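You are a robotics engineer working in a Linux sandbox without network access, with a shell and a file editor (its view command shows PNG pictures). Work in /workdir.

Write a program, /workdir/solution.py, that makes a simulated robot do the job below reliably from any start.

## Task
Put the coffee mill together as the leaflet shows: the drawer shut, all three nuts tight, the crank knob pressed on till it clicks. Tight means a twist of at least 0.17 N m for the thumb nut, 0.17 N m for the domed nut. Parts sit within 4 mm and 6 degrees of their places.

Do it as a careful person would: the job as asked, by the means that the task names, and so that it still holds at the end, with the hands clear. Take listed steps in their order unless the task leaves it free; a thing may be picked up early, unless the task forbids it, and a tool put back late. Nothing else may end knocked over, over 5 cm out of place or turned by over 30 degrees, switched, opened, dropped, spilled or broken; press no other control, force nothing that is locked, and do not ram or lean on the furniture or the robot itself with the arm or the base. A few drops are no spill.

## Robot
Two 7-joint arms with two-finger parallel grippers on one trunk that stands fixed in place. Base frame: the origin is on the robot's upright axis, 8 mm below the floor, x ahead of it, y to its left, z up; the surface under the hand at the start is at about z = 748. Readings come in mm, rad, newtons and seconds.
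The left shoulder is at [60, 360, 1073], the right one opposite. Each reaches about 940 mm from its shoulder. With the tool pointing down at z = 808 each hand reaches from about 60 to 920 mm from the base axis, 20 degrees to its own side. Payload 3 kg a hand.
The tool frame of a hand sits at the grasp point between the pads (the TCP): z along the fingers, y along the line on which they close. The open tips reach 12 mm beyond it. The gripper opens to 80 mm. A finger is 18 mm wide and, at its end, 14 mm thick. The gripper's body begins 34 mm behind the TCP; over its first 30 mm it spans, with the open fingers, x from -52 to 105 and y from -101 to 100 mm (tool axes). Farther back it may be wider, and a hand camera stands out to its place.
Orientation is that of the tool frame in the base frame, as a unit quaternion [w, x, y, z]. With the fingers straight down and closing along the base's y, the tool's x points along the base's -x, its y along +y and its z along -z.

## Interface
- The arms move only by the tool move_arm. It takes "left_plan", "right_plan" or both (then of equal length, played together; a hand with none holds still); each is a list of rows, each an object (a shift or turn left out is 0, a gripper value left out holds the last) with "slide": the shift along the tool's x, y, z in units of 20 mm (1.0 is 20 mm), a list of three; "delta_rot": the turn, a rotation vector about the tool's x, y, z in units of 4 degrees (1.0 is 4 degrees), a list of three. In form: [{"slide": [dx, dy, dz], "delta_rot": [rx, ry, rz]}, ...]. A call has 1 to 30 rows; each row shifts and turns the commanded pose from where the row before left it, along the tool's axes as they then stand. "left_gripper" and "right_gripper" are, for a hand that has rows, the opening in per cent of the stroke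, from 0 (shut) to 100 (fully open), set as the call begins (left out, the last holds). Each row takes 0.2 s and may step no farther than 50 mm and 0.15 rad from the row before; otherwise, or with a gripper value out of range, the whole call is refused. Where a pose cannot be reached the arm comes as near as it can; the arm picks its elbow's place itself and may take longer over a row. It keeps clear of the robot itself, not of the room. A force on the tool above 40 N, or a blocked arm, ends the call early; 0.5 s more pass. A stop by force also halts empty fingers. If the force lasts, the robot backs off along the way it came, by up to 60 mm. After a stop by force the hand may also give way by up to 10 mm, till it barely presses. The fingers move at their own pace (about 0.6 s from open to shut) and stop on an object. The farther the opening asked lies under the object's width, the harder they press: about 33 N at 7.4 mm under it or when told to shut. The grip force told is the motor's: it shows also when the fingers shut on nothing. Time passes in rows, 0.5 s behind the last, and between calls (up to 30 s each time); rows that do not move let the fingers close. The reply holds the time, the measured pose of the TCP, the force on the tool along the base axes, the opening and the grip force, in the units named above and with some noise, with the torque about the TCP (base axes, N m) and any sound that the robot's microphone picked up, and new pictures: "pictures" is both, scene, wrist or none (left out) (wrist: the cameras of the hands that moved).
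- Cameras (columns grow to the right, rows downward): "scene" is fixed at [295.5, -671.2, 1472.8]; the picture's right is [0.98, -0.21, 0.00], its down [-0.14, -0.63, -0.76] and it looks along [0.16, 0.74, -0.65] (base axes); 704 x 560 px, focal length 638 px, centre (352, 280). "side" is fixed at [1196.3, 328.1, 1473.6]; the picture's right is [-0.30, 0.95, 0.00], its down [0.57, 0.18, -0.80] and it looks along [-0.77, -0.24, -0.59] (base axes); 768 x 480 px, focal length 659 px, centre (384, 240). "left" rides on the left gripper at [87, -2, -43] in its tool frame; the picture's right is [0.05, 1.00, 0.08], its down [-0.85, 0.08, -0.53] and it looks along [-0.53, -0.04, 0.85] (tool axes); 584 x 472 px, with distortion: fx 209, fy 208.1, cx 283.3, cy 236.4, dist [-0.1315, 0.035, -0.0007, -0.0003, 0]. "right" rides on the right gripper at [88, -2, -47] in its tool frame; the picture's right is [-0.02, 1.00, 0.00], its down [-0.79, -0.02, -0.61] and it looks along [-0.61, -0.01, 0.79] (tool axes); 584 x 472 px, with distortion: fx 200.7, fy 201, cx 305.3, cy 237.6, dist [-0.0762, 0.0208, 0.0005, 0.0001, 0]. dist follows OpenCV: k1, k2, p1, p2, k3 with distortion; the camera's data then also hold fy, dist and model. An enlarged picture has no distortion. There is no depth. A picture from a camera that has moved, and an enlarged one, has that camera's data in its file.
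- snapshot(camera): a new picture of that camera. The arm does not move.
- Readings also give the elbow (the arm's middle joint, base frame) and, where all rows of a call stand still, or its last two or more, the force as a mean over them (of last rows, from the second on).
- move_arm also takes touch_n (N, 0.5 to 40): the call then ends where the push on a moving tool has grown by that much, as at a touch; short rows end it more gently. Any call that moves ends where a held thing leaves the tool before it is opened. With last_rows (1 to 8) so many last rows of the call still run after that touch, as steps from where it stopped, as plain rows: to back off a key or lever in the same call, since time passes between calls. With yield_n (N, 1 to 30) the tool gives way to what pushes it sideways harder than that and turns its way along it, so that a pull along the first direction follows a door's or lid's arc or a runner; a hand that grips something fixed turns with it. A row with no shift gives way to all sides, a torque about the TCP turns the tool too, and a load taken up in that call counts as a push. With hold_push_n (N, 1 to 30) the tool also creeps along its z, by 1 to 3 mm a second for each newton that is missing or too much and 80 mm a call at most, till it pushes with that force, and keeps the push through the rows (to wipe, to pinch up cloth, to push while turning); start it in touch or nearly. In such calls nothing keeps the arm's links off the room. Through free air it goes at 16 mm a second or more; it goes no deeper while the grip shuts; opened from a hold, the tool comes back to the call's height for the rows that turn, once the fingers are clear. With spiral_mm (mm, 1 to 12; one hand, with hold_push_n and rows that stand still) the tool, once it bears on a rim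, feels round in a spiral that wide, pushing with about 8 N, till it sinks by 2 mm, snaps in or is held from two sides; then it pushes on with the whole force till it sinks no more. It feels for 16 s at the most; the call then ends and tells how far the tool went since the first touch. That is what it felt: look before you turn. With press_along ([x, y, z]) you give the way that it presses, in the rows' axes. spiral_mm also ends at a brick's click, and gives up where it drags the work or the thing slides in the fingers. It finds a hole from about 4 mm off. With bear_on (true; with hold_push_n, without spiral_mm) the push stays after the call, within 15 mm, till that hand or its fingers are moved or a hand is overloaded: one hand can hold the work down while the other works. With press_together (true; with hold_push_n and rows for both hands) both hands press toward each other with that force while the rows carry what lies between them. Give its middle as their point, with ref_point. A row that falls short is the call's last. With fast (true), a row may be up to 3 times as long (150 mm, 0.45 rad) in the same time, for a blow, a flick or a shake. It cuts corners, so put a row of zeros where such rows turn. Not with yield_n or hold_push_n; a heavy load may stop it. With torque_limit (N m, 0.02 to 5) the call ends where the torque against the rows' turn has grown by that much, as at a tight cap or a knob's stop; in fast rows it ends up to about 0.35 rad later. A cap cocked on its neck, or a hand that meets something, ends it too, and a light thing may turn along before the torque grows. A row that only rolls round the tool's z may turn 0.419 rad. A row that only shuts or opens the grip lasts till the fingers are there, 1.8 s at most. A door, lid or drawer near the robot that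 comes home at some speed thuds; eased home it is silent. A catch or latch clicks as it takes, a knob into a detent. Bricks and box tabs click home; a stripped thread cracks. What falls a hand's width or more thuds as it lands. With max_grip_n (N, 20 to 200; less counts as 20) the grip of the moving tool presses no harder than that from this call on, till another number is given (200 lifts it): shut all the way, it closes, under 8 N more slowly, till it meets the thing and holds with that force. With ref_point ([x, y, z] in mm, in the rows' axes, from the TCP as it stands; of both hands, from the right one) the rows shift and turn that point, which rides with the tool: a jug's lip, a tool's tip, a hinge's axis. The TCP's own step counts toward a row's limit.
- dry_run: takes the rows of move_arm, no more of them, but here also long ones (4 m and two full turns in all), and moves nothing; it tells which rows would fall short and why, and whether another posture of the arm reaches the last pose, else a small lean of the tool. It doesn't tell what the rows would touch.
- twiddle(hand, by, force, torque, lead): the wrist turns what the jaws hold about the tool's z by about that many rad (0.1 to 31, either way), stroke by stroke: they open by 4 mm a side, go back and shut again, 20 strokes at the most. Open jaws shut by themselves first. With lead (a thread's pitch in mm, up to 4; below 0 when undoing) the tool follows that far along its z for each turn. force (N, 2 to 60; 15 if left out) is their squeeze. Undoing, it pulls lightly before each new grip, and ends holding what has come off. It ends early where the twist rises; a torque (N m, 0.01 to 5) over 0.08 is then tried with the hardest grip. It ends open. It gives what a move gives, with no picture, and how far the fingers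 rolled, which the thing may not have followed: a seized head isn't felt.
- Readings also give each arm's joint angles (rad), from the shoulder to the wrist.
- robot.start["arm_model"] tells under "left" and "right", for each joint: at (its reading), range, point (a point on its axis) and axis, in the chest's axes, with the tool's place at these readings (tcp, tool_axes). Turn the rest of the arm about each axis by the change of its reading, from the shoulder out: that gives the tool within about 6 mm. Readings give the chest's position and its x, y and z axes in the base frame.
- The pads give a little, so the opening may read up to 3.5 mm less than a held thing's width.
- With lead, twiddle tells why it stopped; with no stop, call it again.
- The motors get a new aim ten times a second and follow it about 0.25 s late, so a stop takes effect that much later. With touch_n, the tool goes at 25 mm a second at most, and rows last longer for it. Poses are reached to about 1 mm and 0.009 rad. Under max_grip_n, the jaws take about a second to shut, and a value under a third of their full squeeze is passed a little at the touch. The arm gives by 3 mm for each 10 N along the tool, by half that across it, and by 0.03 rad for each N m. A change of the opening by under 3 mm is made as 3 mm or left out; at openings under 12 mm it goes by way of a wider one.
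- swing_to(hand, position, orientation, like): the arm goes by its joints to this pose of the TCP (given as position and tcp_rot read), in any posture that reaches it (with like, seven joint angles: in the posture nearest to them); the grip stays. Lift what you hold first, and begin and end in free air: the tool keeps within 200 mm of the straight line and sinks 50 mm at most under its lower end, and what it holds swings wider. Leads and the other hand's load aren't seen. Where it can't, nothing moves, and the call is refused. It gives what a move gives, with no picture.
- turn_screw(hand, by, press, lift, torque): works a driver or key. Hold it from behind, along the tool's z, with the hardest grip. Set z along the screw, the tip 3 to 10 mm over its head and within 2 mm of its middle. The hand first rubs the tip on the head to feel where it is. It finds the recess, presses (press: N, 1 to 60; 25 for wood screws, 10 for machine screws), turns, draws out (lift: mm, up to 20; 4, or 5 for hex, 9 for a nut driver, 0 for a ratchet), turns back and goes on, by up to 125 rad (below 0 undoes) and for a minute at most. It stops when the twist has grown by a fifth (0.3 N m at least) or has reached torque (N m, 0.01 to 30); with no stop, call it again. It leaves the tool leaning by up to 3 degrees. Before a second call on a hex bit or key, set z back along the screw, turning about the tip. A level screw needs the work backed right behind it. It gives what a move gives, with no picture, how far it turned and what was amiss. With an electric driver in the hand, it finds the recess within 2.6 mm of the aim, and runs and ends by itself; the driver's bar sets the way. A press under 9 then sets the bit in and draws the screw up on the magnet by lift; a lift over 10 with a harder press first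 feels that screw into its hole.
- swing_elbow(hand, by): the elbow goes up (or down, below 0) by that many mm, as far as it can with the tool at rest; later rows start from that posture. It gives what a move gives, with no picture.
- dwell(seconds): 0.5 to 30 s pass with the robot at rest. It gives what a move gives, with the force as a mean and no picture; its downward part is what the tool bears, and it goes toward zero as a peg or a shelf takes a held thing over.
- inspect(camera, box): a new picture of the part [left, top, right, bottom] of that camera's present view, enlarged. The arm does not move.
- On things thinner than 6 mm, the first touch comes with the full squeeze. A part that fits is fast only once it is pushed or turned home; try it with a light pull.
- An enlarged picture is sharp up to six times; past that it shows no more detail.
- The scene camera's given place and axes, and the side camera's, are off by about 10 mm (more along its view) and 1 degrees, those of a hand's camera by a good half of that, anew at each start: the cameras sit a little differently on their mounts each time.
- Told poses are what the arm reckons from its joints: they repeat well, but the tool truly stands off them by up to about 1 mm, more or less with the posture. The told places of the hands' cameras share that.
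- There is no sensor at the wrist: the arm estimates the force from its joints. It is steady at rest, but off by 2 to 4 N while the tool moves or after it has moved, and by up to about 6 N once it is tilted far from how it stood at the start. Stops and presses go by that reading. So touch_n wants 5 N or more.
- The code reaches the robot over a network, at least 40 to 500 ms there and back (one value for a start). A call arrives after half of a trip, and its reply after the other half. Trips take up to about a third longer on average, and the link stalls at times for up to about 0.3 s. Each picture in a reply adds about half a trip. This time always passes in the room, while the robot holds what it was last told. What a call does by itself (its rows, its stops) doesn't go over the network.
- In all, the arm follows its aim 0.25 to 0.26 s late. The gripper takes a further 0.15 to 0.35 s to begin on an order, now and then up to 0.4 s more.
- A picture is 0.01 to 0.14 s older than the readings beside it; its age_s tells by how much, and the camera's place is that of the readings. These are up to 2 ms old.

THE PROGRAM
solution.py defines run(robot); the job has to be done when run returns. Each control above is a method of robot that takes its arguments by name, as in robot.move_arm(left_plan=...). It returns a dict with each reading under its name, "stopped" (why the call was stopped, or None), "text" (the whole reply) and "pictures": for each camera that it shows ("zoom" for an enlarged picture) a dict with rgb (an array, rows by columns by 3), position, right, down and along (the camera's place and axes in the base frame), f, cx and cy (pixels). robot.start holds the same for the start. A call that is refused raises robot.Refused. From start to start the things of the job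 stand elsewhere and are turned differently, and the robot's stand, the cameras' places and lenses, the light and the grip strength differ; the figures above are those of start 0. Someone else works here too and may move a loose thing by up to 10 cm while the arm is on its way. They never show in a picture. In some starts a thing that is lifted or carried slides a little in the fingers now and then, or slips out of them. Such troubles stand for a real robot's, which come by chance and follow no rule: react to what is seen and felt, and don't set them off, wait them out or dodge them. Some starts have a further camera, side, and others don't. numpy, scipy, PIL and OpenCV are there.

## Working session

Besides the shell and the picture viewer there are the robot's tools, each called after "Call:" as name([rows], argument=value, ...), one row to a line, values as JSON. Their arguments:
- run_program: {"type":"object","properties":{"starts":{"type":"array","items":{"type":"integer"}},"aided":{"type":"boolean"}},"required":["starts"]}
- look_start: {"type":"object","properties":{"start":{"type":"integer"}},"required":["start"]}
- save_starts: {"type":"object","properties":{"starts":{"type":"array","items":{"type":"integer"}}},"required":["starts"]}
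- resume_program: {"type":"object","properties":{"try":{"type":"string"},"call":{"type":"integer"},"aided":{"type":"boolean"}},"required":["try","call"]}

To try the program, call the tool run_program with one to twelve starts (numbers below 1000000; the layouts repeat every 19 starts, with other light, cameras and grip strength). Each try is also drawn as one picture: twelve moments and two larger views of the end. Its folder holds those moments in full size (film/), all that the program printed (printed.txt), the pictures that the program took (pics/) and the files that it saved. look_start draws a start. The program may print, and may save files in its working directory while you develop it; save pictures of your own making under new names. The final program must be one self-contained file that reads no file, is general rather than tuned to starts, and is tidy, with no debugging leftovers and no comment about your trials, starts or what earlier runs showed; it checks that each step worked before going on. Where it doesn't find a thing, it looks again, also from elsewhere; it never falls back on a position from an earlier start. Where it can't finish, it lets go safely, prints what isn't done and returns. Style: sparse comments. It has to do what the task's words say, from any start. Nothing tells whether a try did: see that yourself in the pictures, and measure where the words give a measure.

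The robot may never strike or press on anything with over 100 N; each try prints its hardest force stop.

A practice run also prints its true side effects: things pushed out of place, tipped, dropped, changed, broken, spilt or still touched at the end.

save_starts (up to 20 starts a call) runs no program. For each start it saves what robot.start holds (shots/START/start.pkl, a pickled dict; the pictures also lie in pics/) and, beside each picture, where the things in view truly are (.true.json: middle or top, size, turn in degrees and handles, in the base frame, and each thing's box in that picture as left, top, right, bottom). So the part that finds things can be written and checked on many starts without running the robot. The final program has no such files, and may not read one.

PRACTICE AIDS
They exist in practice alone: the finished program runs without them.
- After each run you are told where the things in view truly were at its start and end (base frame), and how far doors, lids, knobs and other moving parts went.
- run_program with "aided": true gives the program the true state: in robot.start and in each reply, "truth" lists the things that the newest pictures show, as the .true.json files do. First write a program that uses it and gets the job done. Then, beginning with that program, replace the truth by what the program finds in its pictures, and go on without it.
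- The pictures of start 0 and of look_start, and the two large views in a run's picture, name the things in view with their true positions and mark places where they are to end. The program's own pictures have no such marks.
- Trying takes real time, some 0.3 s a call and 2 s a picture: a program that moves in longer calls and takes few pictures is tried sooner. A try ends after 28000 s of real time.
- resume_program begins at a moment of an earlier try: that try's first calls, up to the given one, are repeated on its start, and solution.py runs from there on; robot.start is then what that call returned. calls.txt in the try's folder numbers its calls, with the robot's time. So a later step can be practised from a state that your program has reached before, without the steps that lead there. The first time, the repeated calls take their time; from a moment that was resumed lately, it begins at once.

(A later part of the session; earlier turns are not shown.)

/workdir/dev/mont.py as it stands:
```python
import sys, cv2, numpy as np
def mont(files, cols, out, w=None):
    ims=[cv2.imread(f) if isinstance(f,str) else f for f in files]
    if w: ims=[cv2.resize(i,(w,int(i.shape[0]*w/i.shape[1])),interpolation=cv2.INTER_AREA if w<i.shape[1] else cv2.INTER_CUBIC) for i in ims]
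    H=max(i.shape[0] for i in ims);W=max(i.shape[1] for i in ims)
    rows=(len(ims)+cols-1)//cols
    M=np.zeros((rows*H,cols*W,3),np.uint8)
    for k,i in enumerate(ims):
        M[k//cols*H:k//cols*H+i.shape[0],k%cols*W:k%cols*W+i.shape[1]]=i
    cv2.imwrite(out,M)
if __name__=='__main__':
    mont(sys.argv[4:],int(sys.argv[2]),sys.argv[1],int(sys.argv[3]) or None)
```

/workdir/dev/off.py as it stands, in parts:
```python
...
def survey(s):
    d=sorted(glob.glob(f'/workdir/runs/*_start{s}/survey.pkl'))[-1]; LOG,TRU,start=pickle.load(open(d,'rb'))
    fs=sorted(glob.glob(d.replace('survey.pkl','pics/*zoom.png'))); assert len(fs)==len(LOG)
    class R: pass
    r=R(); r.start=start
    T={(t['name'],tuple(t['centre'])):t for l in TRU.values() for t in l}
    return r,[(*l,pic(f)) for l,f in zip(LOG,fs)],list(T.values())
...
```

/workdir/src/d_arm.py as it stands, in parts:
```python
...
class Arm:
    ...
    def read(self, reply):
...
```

```bash
cd /workdir && cat src/e_bench.py src/e_survey.py src/f_hands.py
```

```text
# ---------------------------------------------------------------- what stands where

class Thing:
    def __init__(self, kind, mesh, T):
        self.kind, self.mesh, self.T = kind, mesh, T
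        self.seated = False

    @property
    def solid(self):
        return self.mesh, self.T

    @property
    def middle(self):
        return self.corners().mean(0)

    def corners(self, margin=0.0):
        return apply(self.T, self.mesh.corners(margin))

    def cloud(self):
        return apply(self.T, self.mesh.cloud())

    def turns(self):
        n = TURNS.get(self.kind, ROUND)
        return [turn(EZ, 360 * k / n) for k in range(n)]


def box_gap(boxes, T, points, most=30.0):
    """The least distance of the points from boxes that stand at T."""
    lo, hi = boxes[:, ::2], boxes[:, 1::2]
    p = (points - T[:3, 3]) @ T[:3, :3]
    p = p[((p > lo.min(0) - most) & (p < hi.max(0) + most)).all(1)]
    for a, b in zip(lo, hi):
        near = p[(p[:, 2] > a[2] - most) & (p[:, 2] < b[2] + most)]
        if len(near):
            most = min(most, norm(np.maximum(np.maximum(a - near, near - b), 0), axis=1).min())
    return most


def box_floors(boxes, T):
    return T[2, 3] + np.minimum(boxes[:, ::2] * T[2, :3], boxes[:, 1::2] * T[2, :3]).sum(1)


# T: the part's pose, turned the way round that suits the grip; opening: of the fingers as they come or go
Hold = namedtuple('Hold', 'cost arm grip T opening')


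class Bench:
    """The things on the table, and the ways for a hand to get at them."""

    def __init__(self, robot):
        self.robot = robot
        self.arms = [Arm(robot, 'left'), Arm(robot, 'right')]
        self.table, self.things, self.case = 742.0, [], None
        self.set_scale(1.0)

    def set_scale(self, scale):
        self.scale, self.grips = scale, part_grips(scale)
        self.meshes = {kind: mesh.scaled(scale) for kind, mesh in part_meshes().items()}
        for thing in self.things:
            thing.mesh = self.meshes.get(thing.kind, thing.mesh)

    def on_case(self, T):
        return self.case.T @ pose(T[:3, 3] * self.scale, T)

    def mill(self):
        return [self.case, *(t for t in self.things if t.seated)]

    def cloud(self, *but):
        return np.vstack([t.cloud() for t in self.things if t not in but])

    def solids(self, near, *but):
        return [t.solid for t in self.things if t not in but and norm(t.middle - near) < 220]

    def room(self, T, opening, cloud):
        """The gap between the hand at T and all else."""
        boxes = hand_boxes(opening)
        floors = box_floors(boxes, T) - self.table
        return min(box_gap(boxes, T, cloud), floors[boxes[:, 5] < -10].min()) if floors.min() > 0.3 else 0.0

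    def holds(self, thing, poses, grips, arms=None):
        """For each arm and grip, the best way to have the hand on the thing at one of these poses."""
        cloud = self.cloud(thing)
        cloud = cloud[norm((cloud - poses[0][:3, 3])[:, :2], axis=1) < 380]
        found = []
        for arm in arms or self.arms:
            for grip in grips:
                best = None
                for strain, k in sorted((arm.strain(T @ grip.G), k) for k, T in enumerate(poses)):
                    if strain + grip.cost + 1 >= (best.cost if best else np.inf):
                        break
                    tool = poses[k] @ grip.G
                    for spare in (14.0, 7.0):
                        low, *high = (self.room(drawn_back(tool, h), grip.width + spare, cloud) for h in (0, 4, 25))
                        gap = min(high) if low > 0.8 else 0.0
                        if gap > 4.5:
                            break
                    cost = strain + grip.cost + 12 / np.clip(gap, 0.1, 12) + 14 / spare - 1
                    if gap > 2 and (not best or cost < best.cost) and all(
                            arm.posture(shift(z=h) @ tool) is not None for h in (0, 110)):
                        best = Hold(cost, arm, grip, poses[k], grip.width + spare)
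                found += [best] if best else []
        return sorted(found, key=lambda hold: hold.cost)

    def travel(self, arm, T, opening=None):
        """Up, across above everything in the way, and down to T."""
        cloud = self.cloud(arm.load)
        boxes = hand_boxes(max(arm.width, opening or 0))
        load = arm.load and np.c_[arm.load.mesh.V.min(0), arm.load.mesh.V.max(0)].reshape(1, 6)

        def gap(P):
            hand = min(box_gap(boxes, P, cloud), box_floors(boxes, P).min() - self.table)
            return min(hand, box_gap(load, P @ arm.hold, cloud)) if arm.load else hand

        start = arm.aim = arm.T
        for height in np.arange(min(start[2, 3], T[2, 3]), self.table + 480, 20):
            a, b = (shift(z=max(height - P[2, 3], 0)) @ P for P in (start, T))
            across = arm.arc(a, b)
            if all(gap(P) > 20 for P in [a, *across]):
                break
        rise = [*between(start, a, 25), a] if a[2, 3] > start[2, 3] else []
        sink = [b, *between(b, T, 18)] if b[2, 3] > T[2, 3] else []
        arm.go(rise + across + sink, grip=opening)

    def park(self, arm):
        T = tool_pose(arm.shoulder + [320, 150 * arm.sign, 40], 0)
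        if arm.miss(T)[0] > 10:
            self.travel(arm, T)

    def call_in(self, arm):
        for other in self.arms:
            if other is not arm:
                self.park(other)

    def refit(self, thing, views, prior, reach, axes=None):
        return fit(thing.mesh, thing.T, views, prior, reach, self.solids(thing.middle, thing), axes)


# ---------------------------------------------------------------- finding things

# T: the pose at which the mesh meets this one view; tool: the hand's pose if the mesh is that of its pads
Sighting = namedtuple('Sighting', 'arm view mesh T tool')


class Survey(Bench):
    def calibrate(self, sightings):
        """Finds the mill's scale, the case's pose and how each camera sits, so that all sightings agree."""
        matches = [Match(s.mesh, s.T, s.view, s.view.blockers, 3.0) for s in sightings]
        prior = np.r_[30, 30, 30, 5, 3, [1.5, 1.5, 6, 0.6, 0.6, 0.6, 0.5, 0.5, 0.5] * 2]

        def state(x):
            own = dict(zip(self.arms, x[5:].reshape(2, 9)))
            case = nudge(self.case.T, np.r_[x[:3], 0, 0, x[3]])
            return case, 1 + x[4] / 100, {arm: (nudge(np.eye(4), d), pose(d[6:])) for arm, d in own.items()}

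        def place(x):
            case, scale, own = state(x)
            out = []
            for s, m in zip(sightings, matches):
                mount, offset = own[s.arm]
                points = apply(offset @ case, m.points * scale) if s.tool is None else apply(s.tool, m.points)
                out.append(m.across(s.view.project(points, s.view.told @ mount)))
            return out

        x = settle(matches, place, np.zeros(23), prior, [100, 40, 12, 4, 2, 1.3, 1.0])
        self.case.T, scale, own = state(x)
        self.table = self.case.T[2, 3]
        self.set_scale(scale)
        for arm in self.arms:
            arm.mount = own[arm][0]
        quality = [m.pull(a, 1.2)[1].mean() for m, a in zip(matches, place(x))]
        print('calib', round(scale, 4), ps(self.case.T), x[5:14], x[14:], np.array(quality))  #DEV
        return np.median(quality)


# ---------------------------------------------------------------- taking and placing

GOOD_FIT = 0.42
PITCH, TIGHT = 1.25, 0.26


def likeliest(misses):
    """Where to try next for a hole that is not at any of the misses; it is less sure along the camera's view."""
    grid = np.mgrid[-3:3.01:0.15, -2.1:2.11:0.15].transpose(1, 2, 0)
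    chance = (1 + ((grid / [1.3, 0.9]) ** 2).sum(-1)) ** -2.5
    for miss in misses:
        chance *= 1 - 0.9 * np.exp(-(norm(grid - miss, axis=-1) / 0.42) ** 4)
    return grid.reshape(-1, 2)[cv2.GaussianBlur(chance, (0, 0), 2).argmax()]


def pair(picks, places):
    """The cheapest way to take a thing and put it down with one arm and grip."""
    ways = [(a, b) for a in picks for b in places if a.arm is b.arm and a.grip is b.grip]
    return min(ways, key=lambda way: way[0].cost + way[1].cost, default=None)


class Handler(Bench):
    def take(self, thing, hold):
        arm, G = hold.arm, hold.grip.G
        thing.T = hold.T
        self.call_in(arm)
        over = max(thing.corners()[:, 2].max() - (thing.T @ G)[2, 3] + TIP + 6, 14)
        self.travel(arm, shift(z=60) @ drawn_back(thing.T @ G, over), hold.opening)
        views = [arm.look(thing.corners(14))]
        thing.T, quality = self.refit(thing, views, [3, 3, 0.2, 0, 0, 3], 4)
        arm.move(drawn_back(thing.T @ G, over), 12)
        views.append(arm.look(thing.corners(6)))
        thing.T, quality = self.refit(thing, views, [1, 1, 0.5, 0, 0, 1], 1.2)
        print('take', thing.kind, arm.side, ps(thing.T), round(quality, 2), arm.q)  #DEV
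        if quality < GOOD_FIT:
            raise Trouble(f'the {thing.kind} is not where it was')
        arm.home_in(drawn_back(thing.T @ G, over), 0.5)
        if arm.touch(thing.T @ G, 10, 3) and arm.miss(thing.T @ G)[0] > 2:
            raise Trouble(f'the fingers met something by the {thing.kind}')
        arm.home_in(thing.T @ G)
        arm.grip(0)
        print('  width', arm.width, hold.grip.width, arm.squeeze)  #DEV
        if abs(arm.width - hold.grip.width) > 2.5:
            raise Trouble(f'the fingers missed the {thing.kind}')
        arm.load, arm.hold = thing, inv(arm.T) @ thing.T
        arm.move(shift(z=25) @ arm.aim, 6)
        self.check_hold(arm)

    def check_hold(self, arm):
        """Finds how the load sits in the fingers."""
        thing = arm.load
        thing.T = arm.T @ arm.hold
        prior = (0.7, 0.5, 0.3, 0.3, 3, 2) if np.ptp(thing.mesh.V, axis=0).max() > 45 else (0.7, 0.5, 0.2, 0.2, 0.2, 2)
        thing.T, quality = self.refit(thing, [arm.look(thing.corners(6))], prior, 3, arm.T)
        print('  inhand', ps(inv(arm.T @ arm.hold) @ thing.T), round(quality, 2), arm.width, (inv(arm.T) @ thing.T)[:3, 3], np.degrees((inv(arm.T) @ thing.T)[:2, 2]))  #DEV
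        arm.hold = inv(arm.T) @ thing.T

    def let_go(self, arm, opening):
        arm.load.T, arm.load = arm.T @ arm.hold, None
        arm.grip(opening)
        arm.aim = arm.T
        arm.move(drawn_back(arm.T, 35), 8)

    def set_down(self, hold):
        arm = hold.arm
        T = hold.T @ inv(arm.hold)
        self.travel(arm, shift(z=25) @ T)
        arm.move(shift(z=4) @ T, 6)
        arm.touch(shift(z=-3) @ T)
        print('  set down', ps(inv(hold.T) @ arm.T @ arm.hold))  #DEV
        self.let_go(arm, hold.opening)

    def sight_mill(self, arm, views):
        """Corrects the pose of the mill as a whole by what the views show of it."""
        mill = self.mill()
        T = self.case.T
        mesh = sum((t.mesh.moved(inv(T) @ t.T) for t in mill[1:]), self.case.mesh)
        found, quality = fit(mesh, T, views, [1.5, 1.5, 0.5, 0, 0, 0.6], 2.0)
        print('  mill', ps(inv(T) @ found), round(quality, 2))  #DEV
        for thing in mill:
            thing.T = found @ inv(T) @ thing.T

    def look_past_load(self, arm, points):
        view = arm.look(points)
        view.blockers.append((arm.load.mesh, arm.T @ arm.hold))
        return view

    def spots(self, thing):
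        """Free places on the table, the handiest first."""
        cloud = self.cloud(thing)
        grid = np.mgrid[330:720:15, -360:620:15].reshape(2, -1).T.astype(float)
        hull = cv2.convexHull(self.ground.astype(np.float32))
        size = np.ptp(thing.mesh.V, axis=0).max() * 0.62
        inside = np.array([cv2.pointPolygonTest(hull, tuple(p), True) for p in grid])
        free = cKDTree(cloud[:, :2]).query(grid)[0] - size
        tall = cKDTree(cloud[cloud[:, 2] > self.table + 55, :2]).query(grid)[0]
        spans = np.array([norm(grid - arm.shoulder[:2], axis=1) for arm in self.arms])
        cost = (40 / np.clip(free, 1, 40) + 300 / np.clip(tall, 1, 150) + norm(grid - thing.middle[:2], axis=1) / 400
                + np.clip(spans.max(0) - 700, 0, 60) / 40 + np.maximum(400 - spans.min(0), 0) / 40)
        found = []
        for k in np.argsort(cost):
            if free[k] > 8 and inside[k] > size and all(norm(grid[k] - p) > 70 for p in found):
                found.append(grid[k])
        return found[:10]

    def standing(self, thing, spot):
        """The poses of a thing that stands upright with its middle at the spot."""
        middle = thing.mesh.corners().mean(0) * [1, 1, 0]
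        return [shift(*spot, self.table) @ turn(EZ, yaw) @ pose(-middle) for yaw in range(0, 360, 15)]

    def detour(self, thing, picks, places):
        """A way to put the thing where it can be taken with a grip that suits its place."""
        for spot in self.spots(thing):
            poses = self.standing(thing, spot)
            ways = []
            for T in poses[:len(poses) // len(thing.turns()):2]:
                like = [T @ S for S in thing.turns()]
                first = pair(picks, [h for a in picks[:8] for h in self.holds(thing, like, [a.grip], [a.arm])])
                then = first and pair([h for b in places for h in self.holds(thing, like, [b.grip], [b.arm])], places)
                ways += [first + then] if then else []
            if ways:
                return min(ways, key=lambda way: sum(h.cost for h in way))[:2]
        raise Trouble(f'found no way to take the {thing.kind}')

    def fetch(self, thing, goal):
        """Takes the thing with a grip from which it can be put at the goal."""
        for _ in range(3):
            grips = self.grips[thing.kind]
            places = self.holds(thing, [goal @ S for S in thing.turns()], [g for g in grips if g.exact])
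            picks = self.holds(thing, [thing.T @ S for S in thing.turns()], grips)
            way = pair(picks, places)
            if way:
                self.take(thing, way[0])
                return way[1]
            pick, place = self.detour(thing, picks, places)
            self.take(thing, pick)
            self.set_down(place)
            thing.T = place.T
        raise Trouble(f'found no way to take the {thing.kind}')

    def insert(self, arm, path, depth, slack=1.5):
        """Lowers the load along path(way still to go), feeling round where it meets an edge; tells what is left."""
        way = unit((path(1.0) - path(0.0))[:3, 3])
        across = np.array([unit(np.cross(way, arm.T[:3, 1])), arm.T[:3, 1]])
        offset = np.zeros(2)

        def tool(d):
            return pose(offset @ across) @ path(d) @ inv(arm.hold)

        def left():
            return (arm.T @ arm.hold - path(0.0))[:3, 3] @ way

        def aside():
            return across @ (arm.T @ arm.hold - path(left()))[:3, 3]

        arm.go(between(arm.aim, tool(depth + 7), 8) + between(tool(depth + 8), tool(depth + 2), 2))
        arm.home_in(tool(depth + 2), point=arm.hold[:3, 3], tries=2)
        for _ in range(5):
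            arm.follow([tool(d) for d in np.arange(left() - 1, -4, -1.5)], touch_n=7)
            edge = left()
            print('  down to', round(edge, 2), aside(), arm.force)  #DEV
            if edge < slack:
                break
            misses = [aside()]
            while left() > edge - 1.4:
                if len(misses) > 30:
                    return left()
                offset = likeliest(misses)
                lifted = pose(way * ((tool(edge + 1.5) - arm.aim)[:3, 3] @ way)) @ arm.aim
                arm.go([lifted, *(tool(edge + d) for d in (1.5, 1.5, 0, -1.5, -3))], rest=0)
                misses.append(aside())
                print('    peck', round(edge - left(), 2), offset, aside(), arm.force)  #DEV
        return left()

    def screw(self, arm, seat, opening, sweep):
        """Turns the held nut down, stroke by stroke between two yaws; tells whether it came tight."""
        def tool(yaw):
            return tool_pose(seat[:3, 3] + [0, 0, max(height, 0) + arm.hold[2, 3]], yaw)

        def roll(a, b):
            return [tool(yaw) for yaw in np.linspace(a, b, int(abs(b - a) / 23.5) + 2)]

        def yaw():
            return np.mean(sweep) + wrap(lean_and_yaw(arm.aim)[1] - np.mean(sweep))

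        height = (arm.T @ arm.hold - seat)[2, 3] - 1
        stops = 0
        while stops < 2 and height > -4:
            start = yaw()
            arm.follow([arm.aim, *roll(start, sweep[1])], grip=0, max_grip_n=20, torque_limit=TIGHT)
            stops = stops + 1 if 'torque' in (arm.stopped or '') else 0
            height -= PITCH * (start - yaw()) / 360
            print('   stroke', round(start - yaw()), round(height, 1), arm.width, arm.force, arm.torque)  #DEV
            arm.go([arm.aim, *roll(yaw(), sweep[0] if stops == 0 else max(yaw(), sweep[1] + 70))], rest=0, grip=opening)
        return stops == 2
```

```bash
cd /workdir && cat dev/trace.py dev/exp2.py dev/common.py dev/steps.py dev/off.py dev/t.py
```

```text
import pickle, os, time
TR = dict(n=0, truth={}, pics=[], draw=True)
np.set_printoptions(precision=2, suppress=True, linewidth=200)
def draw(view, solids, others=(), gam=0.6, cols=((255, 0, 0), (0, 200, 0), (255, 0, 255), (0, 0, 255)), im=None):
    if im is None: im = np.ascontiguousarray((255 * (view.rgb[..., ::-1] / 255.) ** gam).astype(np.uint8))
    for i, (m, T) in enumerate(solids):
        P, _ = outline(m, T, view, list(others) + view.blockers, spacing=4, most=2000)
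        for u in view.project(apply(T, P)): cv2.circle(im, tuple((u * 16).round().astype(int)), 9, cols[i % len(cols)], -1, cv2.LINE_AA, 4)
    return im
def trace_fit(mesh, T0, T, views, others, q):
    if not TR['draw']: return
    os.makedirs('fit', exist_ok=True)
    for v in views[-2:]:
        im = np.ascontiguousarray(draw(v, [(mesh, T)], others)[::-1, ::-1]); TR['n'] += 1
        cv2.putText(im, f"{TR['n']} q{q:.2f} {T[:3,3]-T0[:3,3]} {np.degrees(rotvec(T[:3,:3]@T0[:3,:3].T))}", (4, 16), 0, .5, (0, 0, 255), 1, cv2.LINE_AA)
        cv2.imwrite(f"fit/{TR['n']:03d}.jpg", im)
def trace_reply(arm, r):
    extra = [l for l in r['text'].split('\n') if l and not l.startswith(('left_', 'right_', 'chest', 't:', 'truth', 'stops so far', 'left joints allow', 'right joints allow')) and 'changed by as much as was asked' not in l]
    if extra: print('   >', r['t'], arm.side, ' | '.join(extra)[:400])
def trace_picture(arm, r):
    for t in r.get('truth') or []: TR['truth'].setdefault(t['name'], []).append(t)
    TR['last'] = r.get('truth')
def ps(T): return f"{T[:3,3]} yaw {yaw_of(T):.1f} tilt {angle(T[:3,2],EZ):.1f}"

class Counted:
    def __init__(s,r,n=0): s.r=r; s.n=n; s.start=r.start; s.Refused=r.Refused
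    def __getattr__(s,k):
        f=getattr(s.r,k)
        def g(**a):
            s.n+=1; return f(**a)
        return g
def save(B,tag=''):
    pickle.dump(dict(things=[(t.kind,None if t.kind in B.meshes else (t.mesh.V,t.mesh.F),t.T,t.seated) for t in B.things],table=B.table,scale=B.scale,
      mounts=[a.mount for a in B.arms],loads=[(B.things.index(a.load) if a.load else None,a.hold) for a in B.arms],model=B.robot.start['arm_model'],n=B.robot.n,tag=tag,extra=getattr(B,'extra',None)),open(f'state_{B.robot.n}.pkl','wb'))
    print('== saved',B.robot.n,tag)
def load(cls,robot,path):
    S=pickle.load(open(path,'rb')); robot.start['arm_model']=S['model']; robot.n=S['n']
    B=cls(robot); B.table=S['table']; B.set_scale(S['scale']); B.extra=S['extra']
    for k,m,T,se in S['things']:
        t=Thing(k,B.meshes[k] if m is None else Mesh(*m),T); t.seated=se; B.things.append(t)
    B.case=[t for t in B.things if t.kind=='case'][0]
    for a,m,(i,h) in zip(B.arms,S['mounts'],S['loads']): a.mount=m; a.hold=h; a.load=None if i is None else B.things[i]
    return B,S['tag']
def world0(B):
    Z=B.table=748.05; TT=lambda x,y,a=0,z=Z: shift(x,y,z)@turn(EZ,a)
    M=pickle.load(open('/workdir/dev/case0.pkl','rb'))[2]
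    for a in B.arms: a.mount=M[a.side]
    for k,T in [('case',TT(517.7,129.2,-87.3)),('drawer',TT(379.2,459.7,56.3)),('ring',TT(494,494)),('spindle',TT(473.4,356.8,75)),('hopper',TT(331,233.7)),('bridge',TT(585.9,-109,-116.3,761.1)),
      ('lid',TT(340.3,-130.2,-104)),('lid',TT(730,-178,-74)@shift(y=-31)),('sleeve',TT(335.9,-11.1)),('setting ring',TT(646.1,134.1,-.4)),('crank',TT(306.1,82.3,-97.8)),('thumb nut',TT(616.3,-192.5)),('thumb nut',TT(667,73)),('domed nut',TT(665.2,-218.1)),
      ('knob',TT(461.7,-286.5,43,757.9)@turn(EY,78.6))]: B.things.append(Thing(k,B.meshes[k],T))
    B.case=B.things[0]
    B.things+=[Thing('rest',block(-66,66,-46,46,0,11),TT(563,-98,-116)),Thing('holder',block(-30,30,-30,30,0,24),TT(489,286,-61)),
      Thing('leaflet',loft([oblong(-197,197,-90,90,0),oblong(-197,197,80,90,248)]),TT(815,209,-70))]
def truth(k):
    for t in TR['last'] or []:
        if k in t['name']: print('   T',t['name'],t['centre'],t['yaw'],t['tilt'],t['foot_top_z'])
def run(robot):
    exec(open('/workdir/dev/steps.py').read(),{**globals(),'robot':Counted(robot)})
if RES: B,tag=load(Handler,robot,'/workdir/runs/'+RES+'.pkl'); i0=tag+1
else: B=Handler(robot); world0(B); i0=0
B.ground=np.array([[290,-300],[290,520],[750,520],[750,-300.]])
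NAME={'ring':'burr ring','spindle':'burr spindle','crank':'crank arm'}
def get(k,seated=True): return [t for t in B.things if t.kind==k and t.seated==seated][0]
def snap(A,P,name='hover'):
    v=A.look(P); S=([(A.load.mesh,A.T@A.hold)] if A.load else [])+[m.solid for m in B.mill()]
    cv2.imwrite(f'{name}_{robot.n}.jpg',draw(v,S,S)[::-1,::-1])
def mate(F,stop=0,go=True,probe=None):
    t=get(F.kind,False); seat=F.seat; depth=F.depth
    g0=B.on_case(shift(z=8*(F.kind=='bridge'))@seat); h=B.fetch(t,g0); A=h.arm; S=inv(g0)@h.T
    host={'bridge':'spindle','sleeve':'spindle','setting ring':'spindle','crank':'spindle','domed nut':'spindle','knob':'crank'}.get(F.kind)
    H=host and get(host)
    def path(d):
        d+=stop
        T=B.on_case(shift(z=d)@seat)@S
        if host=='spindle' and (F.kind!='bridge' or d>20.3):
            T[:2,3]=apply(H.T,[0,0,T[2,3]-H.T[2,3]])[:2]
            if F.kind in('setting ring','crank'): T=T@turn(EZ,wrap(yaw_of(H.T)-yaw_of(T),90))
        if host=='crank': T[:2,3]=apply(H.T,[85.9,0,24])[:2]
        return T
    up=lambda d: path(d-stop)@inv(A.hold)
    B.travel(A,shift(z=50)@up(depth+10)@shift(y=30*(F.kind in('bridge','crank'))))
    pts=lambda: (lambda P:P[P[:,2]>B.table+90][::20])(np.vstack([m.cloud() for m in B.mill()]))
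    near=lambda: apply(path(-stop),block(-18,18,-18,18,-5,depth+5).V)
    V=[B.look_past_load(A,pts())]; B.sight_mill(A,V); W=[B.look_past_load(A,near())]
    A.move(up(depth+10)@shift(y=22*(F.kind in('bridge','crank'))),10); W.append(B.look_past_load(A,near())); B.sight_mill(A,V+W)
    if H:
        T2,q=B.refit(H,W,[0,0,.2,.5,.5,3] if host=='spindle' else [.5,.5,.2,0,0,3],2); print('  host',ps(inv(B.case.T)@T2),apply(inv(B.case.T)@T2,[0,0,140]),round(q,2)); H.T=T2
    B.check_hold(A)
    if probe:
        A.move(up(depth+6),6); A.move(up(depth+2),2); A.home_in(up(depth+2)); print(A.touch(up(probe+2),7,2))
        for k in range(30):
            o=shift(*(0.24*k**.5*rot(EZ*2.4*k)[:2,0])); P=lambda d: up(d)@o
            A.go([pose([0,0,P(probe+1.8)[2,3]-A.aim[2,3]])@A.aim,P(probe+1.8),P(probe+1.8),P(probe+.5),P(probe-1),P(probe-2.6)],rest=0)
            print('   map',k,ps(inv(path(probe-stop))@A.T@A.hold),A.force)
        A.move(shift(z=4.5)@A.aim); depth=probe
    if go: print('mate',F.kind,B.insert(A,path,depth-stop)+stop,A.force)
    else: A.move(up(depth+2),3); A.home_in(up(depth+2))
    snap(A,near())
    return t,h,A,path(-stop)
def done(t,h,A,goal):
    B.let_go(A,h.opening); t.T=goal
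    V=[A.look(t.corners(20))]; A.move(shift(z=60)@A.aim); V.append(A.look(t.corners(20)))
    T2,q=B.refit(t,V,[1,1,3,2,2,5],3); print(' seated',ps(inv(goal)@T2),round(q,2)); truth(NAME.get(t.kind,t.kind)); t.seated=True
B=Handler(robot); L,R=B.arms; LOG=[]
def shot(A,P,tag):
    A.look(P); LOG.append((tag,A.side,A.T,A.width))
def fly(A,T,**o): A.aim=A.T; A.go(A.arc(A.T,T),**o)
def scan(A):
    C=A.T@A.camera; F=shift(*C[:2,3],742)@turn(EZ,lean_and_yaw(A.T)[1]); H=C[2,3]-742
    for u0,u1 in ((-.22,.26),(.2,.76),(.7,1.5)):
        for v0,v1 in ((-.56,.03),(-.03,.56)): shot(A,apply(F,oblong(u0*H,u1*H,v0*H,v1*H,0)),'scan')
for A in (L,R): A.move(shift(z=max(1100-A.T[2,3],1))@A.T,rest=0)
mid=(L.T[1,3]+R.T[1,3])/2+20
A,O=(L,R) if mid>0 else (R,L)
fly(O,tool_pose((395,mid+320*O.sign,1150),0)); scan(O)
for y in (mid,mid+320*A.sign): fly(A,tool_pose((395,y,1150),0)); scan(A)
c=np.array(TR['truth']['mill case'][0]['centre'][:2]) if 'mill case' in TR['truth'] else np.array([640,0.])
order=sorted(B.arms,key=lambda A:norm(A.shoulder[:2]-c))
for A in order:
    O=L if A is R else R
    b=A.bearing(c); p=A.shoulder[:2]+unit(c-A.shoulder[:2])*min(680,norm(c-A.shoulder[:2]))
    for ob in range(0,70,10):
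        P=O.shoulder+[320*np.cos(np.radians(ob)),320*np.sin(np.radians(ob))*O.sign,70]
        if norm(P[:2]-p)>400: break
    if norm(O.T[:2,3]-p)<400: fly(O,tool_pose(P,0))
    for dy,h in ((-75,285),(0,285),(75,285),(0,410)):
        fly(A,tool_pose((*p,742+h),b+dy)); shot(A,apply(shift(*c,742),lathe((105,0),(100,95),(65,165)).V),'case')
    for sg in (1,-1): shot(A,apply(A.T,block(-12,12,37*sg,53*sg,-8,15).V),'pad')
    if A is order[0]: scan(A)
    A.grip(24); shot(A,apply(A.T,block(-12,12,-25,25,-8,15).V),'pad2')
pickle.dump((LOG,TR['truth'],{k:v for k,v in robot.start.items()}),open('survey.pkl','wb'))
import glob,pickle,sys
for f in sorted(glob.glob('/workdir/src/*.py'))+['/workdir/dev/trace.py','/workdir/dev/exp2.py']: exec(compile(open(f).read(),f,'exec'))
TR['draw']=False
sys.path.insert(0,'/workdir/dev')
from mont import mont
class Fake:
    def __init__(s,n): s.start=pickle.load(open(f'/workdir/shots/{n}/start.pkl','rb'))
import json
def pic(f):
    d=json.load(open(f.rsplit('.',1)[0]+'.json')); d['rgb']=cv2.imread(f.rsplit('.',1)[0]+'.png')[...,::-1].copy(); return d
M0=pickle.load(open('/workdir/dev/case0.pkl','rb'))[2]
def shapefit(build,par,T,views,reaches,free=None,pprior=(1,1,.01,.01,.01,1),sprior=1.5,vprior=.1,others=()):
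    names=[n for n in par if free is None or n in free]; ns=len(names); nv=len(views)
    x=np.zeros(6+ns+3*nv); prior=np.r_[pprior,[sprior]*ns,[vprior]*3*nv]; T0=[v.T for v in views]
    def state(x):
        p=dict(par)
        for n,d in zip(names,x[6:]): p[n]=par[n]+d
        for i,v in enumerate(views): v.T=pose(x[6+ns+3*i:9+ns+3*i])@T0[i]
        return p,nudge(T,x[:6])
    for reach in reaches:
        p,Tn=state(x); ms=[Match(build(**p),Tn,v,[*others,*v.blockers],reach) for v in views]
        def place(x):
            p,Tn=state(x); V=build(**p).V
            return [a.across(a.view.project(apply(Tn,V[a.source[0][:,0]]*(1-a.source[1])+V[a.source[0][:,1]]*a.source[1]))) for a in ms]
        x=settle(ms,place,x,prior,[reach/2,reach/3.5])
    q=[round(float(a.pull(b,1.2)[1].mean()),2) for a,b in zip(ms,place(x))]
    p,Tn=state(x); print({k:round(float(v),2) for k,v in p.items()},ps(Tn),q)
    return p,Tn
def show(views,solids,cols=3,w=520,others=()): mont([np.ascontiguousarray(draw(v,solids,others)[::-1,::-1]) for v in views],cols,'/workdir/v/a.png',w)
def survey(s):
    d=sorted(glob.glob(f'/workdir/runs/*_start{s}/survey.pkl'))[-1]; LOG,TRU,start=pickle.load(open(d,'rb'))
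    fs=sorted(glob.glob(d.replace('survey.pkl','pics/*zoom.png'))); assert len(fs)==len(LOG)
    class R: pass
    r=R(); r.start=start
    T={(t['name'],tuple(t['centre'])):t for l in TRU.values() for t in l}
    return r,[(*l,pic(f)) for l,f in zip(LOG,fs)],list(T.values())
def mosaics(L,mounts=None):
    S=[l for l in L if l[0]=='scan']; out=[]
    for k in range(0,len(S),6):
        t=[View(l[4],mounts and mounts[l[1]],[(hand_mesh(l[3]),l[2])]) for l in S[k:k+6]]; H=t[0].eye[2]-742
        out.append(mosaic(t,apply(shift(*t[0].eye[:2],742)@turn(EZ,lean_and_yaw(S[k][2])[1]),oblong(-.28*H,1.5*H,-.66*H,.66*H,0))))
    return out
ALL=[*range(19),25]
exec(open('/workdir/dev/off.py').read())
mesh=part_meshes()['case']; cache={}
for s in ALL[int(sys.argv[1])::2]:
    r,L,TRU=survey(s); V=mosaics(L)[:3]; t0=time.time(); B=Survey(r); AR={a.side:a for a in B.arms}
    c=[t for t in TRU if 'case' in t['name']][0]
    st=[shift(z=741)@turn(EZ,a) for a in np.arange(0,180,4.5)]
    _,T,v=max([(*x,v) for v in V for x in search(mesh,st,[EdgeMap(v)],(300,930,-500,750),5,3,cache)],key=lambda x:x[0])
    if abs(wrap(yaw_of(T)-c['yaw']))>90: T=T@turn(EZ,180)
    S=[]; Q=[]
    for l in L:
        if l[0]=='case':
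            v=View(l[4],None,[(hand_mesh(l[3]),l[2])])
            m=mosaic([v],apply(T,oblong(-170,170,-170,170,0)),450); o=shift(-T[0,3],-T[1,3])@T
            _,T1=search(mesh,[o@shift(z=z) for z in(-12,0,12)],[EdgeMap(m)],(T[0,3]-80,T[0,3],T[1,3]-80,T[1,3]),3,1,cache)[0]
            T1,q=fit(mesh,T1,[v],[5,5,10,.5,.5,3],4); Q.append(q); S.append(Sighting(AR[l[1]],v,mesh,T1,None))
    B.case=Thing('case',mesh,T); print(s,c['centre'],c['foot_top_z'],np.array(Q)); 
    import io,contextlib
    with contextlib.redirect_stdout(io.StringIO()): B.calibrate(S)
    W=[]
    for l in L:
        if l[0] in('pad','pad2'):
            A=AR[l[1]]; v=View(l[4],A.mount); m=pads_mesh(l[3]); T1,q=fit(m,l[2],[v],[1,1,1.5,0,0,0],2); S.append(Sighting(A,v,m,T1,l[2])); W.append((l[3],*(inv(l[2])@T1)[:3,3].round(1).tolist(),round(float(q),2)))
    B.calibrate(S)
    if s<2: print(W)
    pickle.dump((B.case.T,B.scale,{a.side:a.mount for a in B.arms}),open(f'/workdir/dev/cal_{s}.pkl','wb'))
    if s==1:
        for x in S: x.view.T=x.view.told@x.arm.mount
        mont([np.ascontiguousarray(draw(x.view,[(x.mesh,x.tool)])[::-1,::-1]) for x in S[8:]],3,'/workdir/v/a.png',520)
```

```bash
cd /workdir && cat > dev/t2.py <<'E'
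exec(open('/workdir/dev/off.py').read())
r,L,TRU=survey(1)
ims=[np.ascontiguousarray((255*(l[4]['rgb'][::-1,::-1,::-1]/255.)**.5).astype(np.uint8)) for l in L if l[0] in('pad','pad2')]
r,L,TRU=survey(4)
ims=ims[:3]+[np.ascontiguousarray((255*(l[4]['rgb'][::-1,::-1,::-1]/255.)**.5).astype(np.uint8)) for l in L if l[0] in('pad','pad2')][:3]
mont(ims,3,'/workdir/v/a.png',560)
E
python3 dev/t2.py
```

```text
(no output)
```

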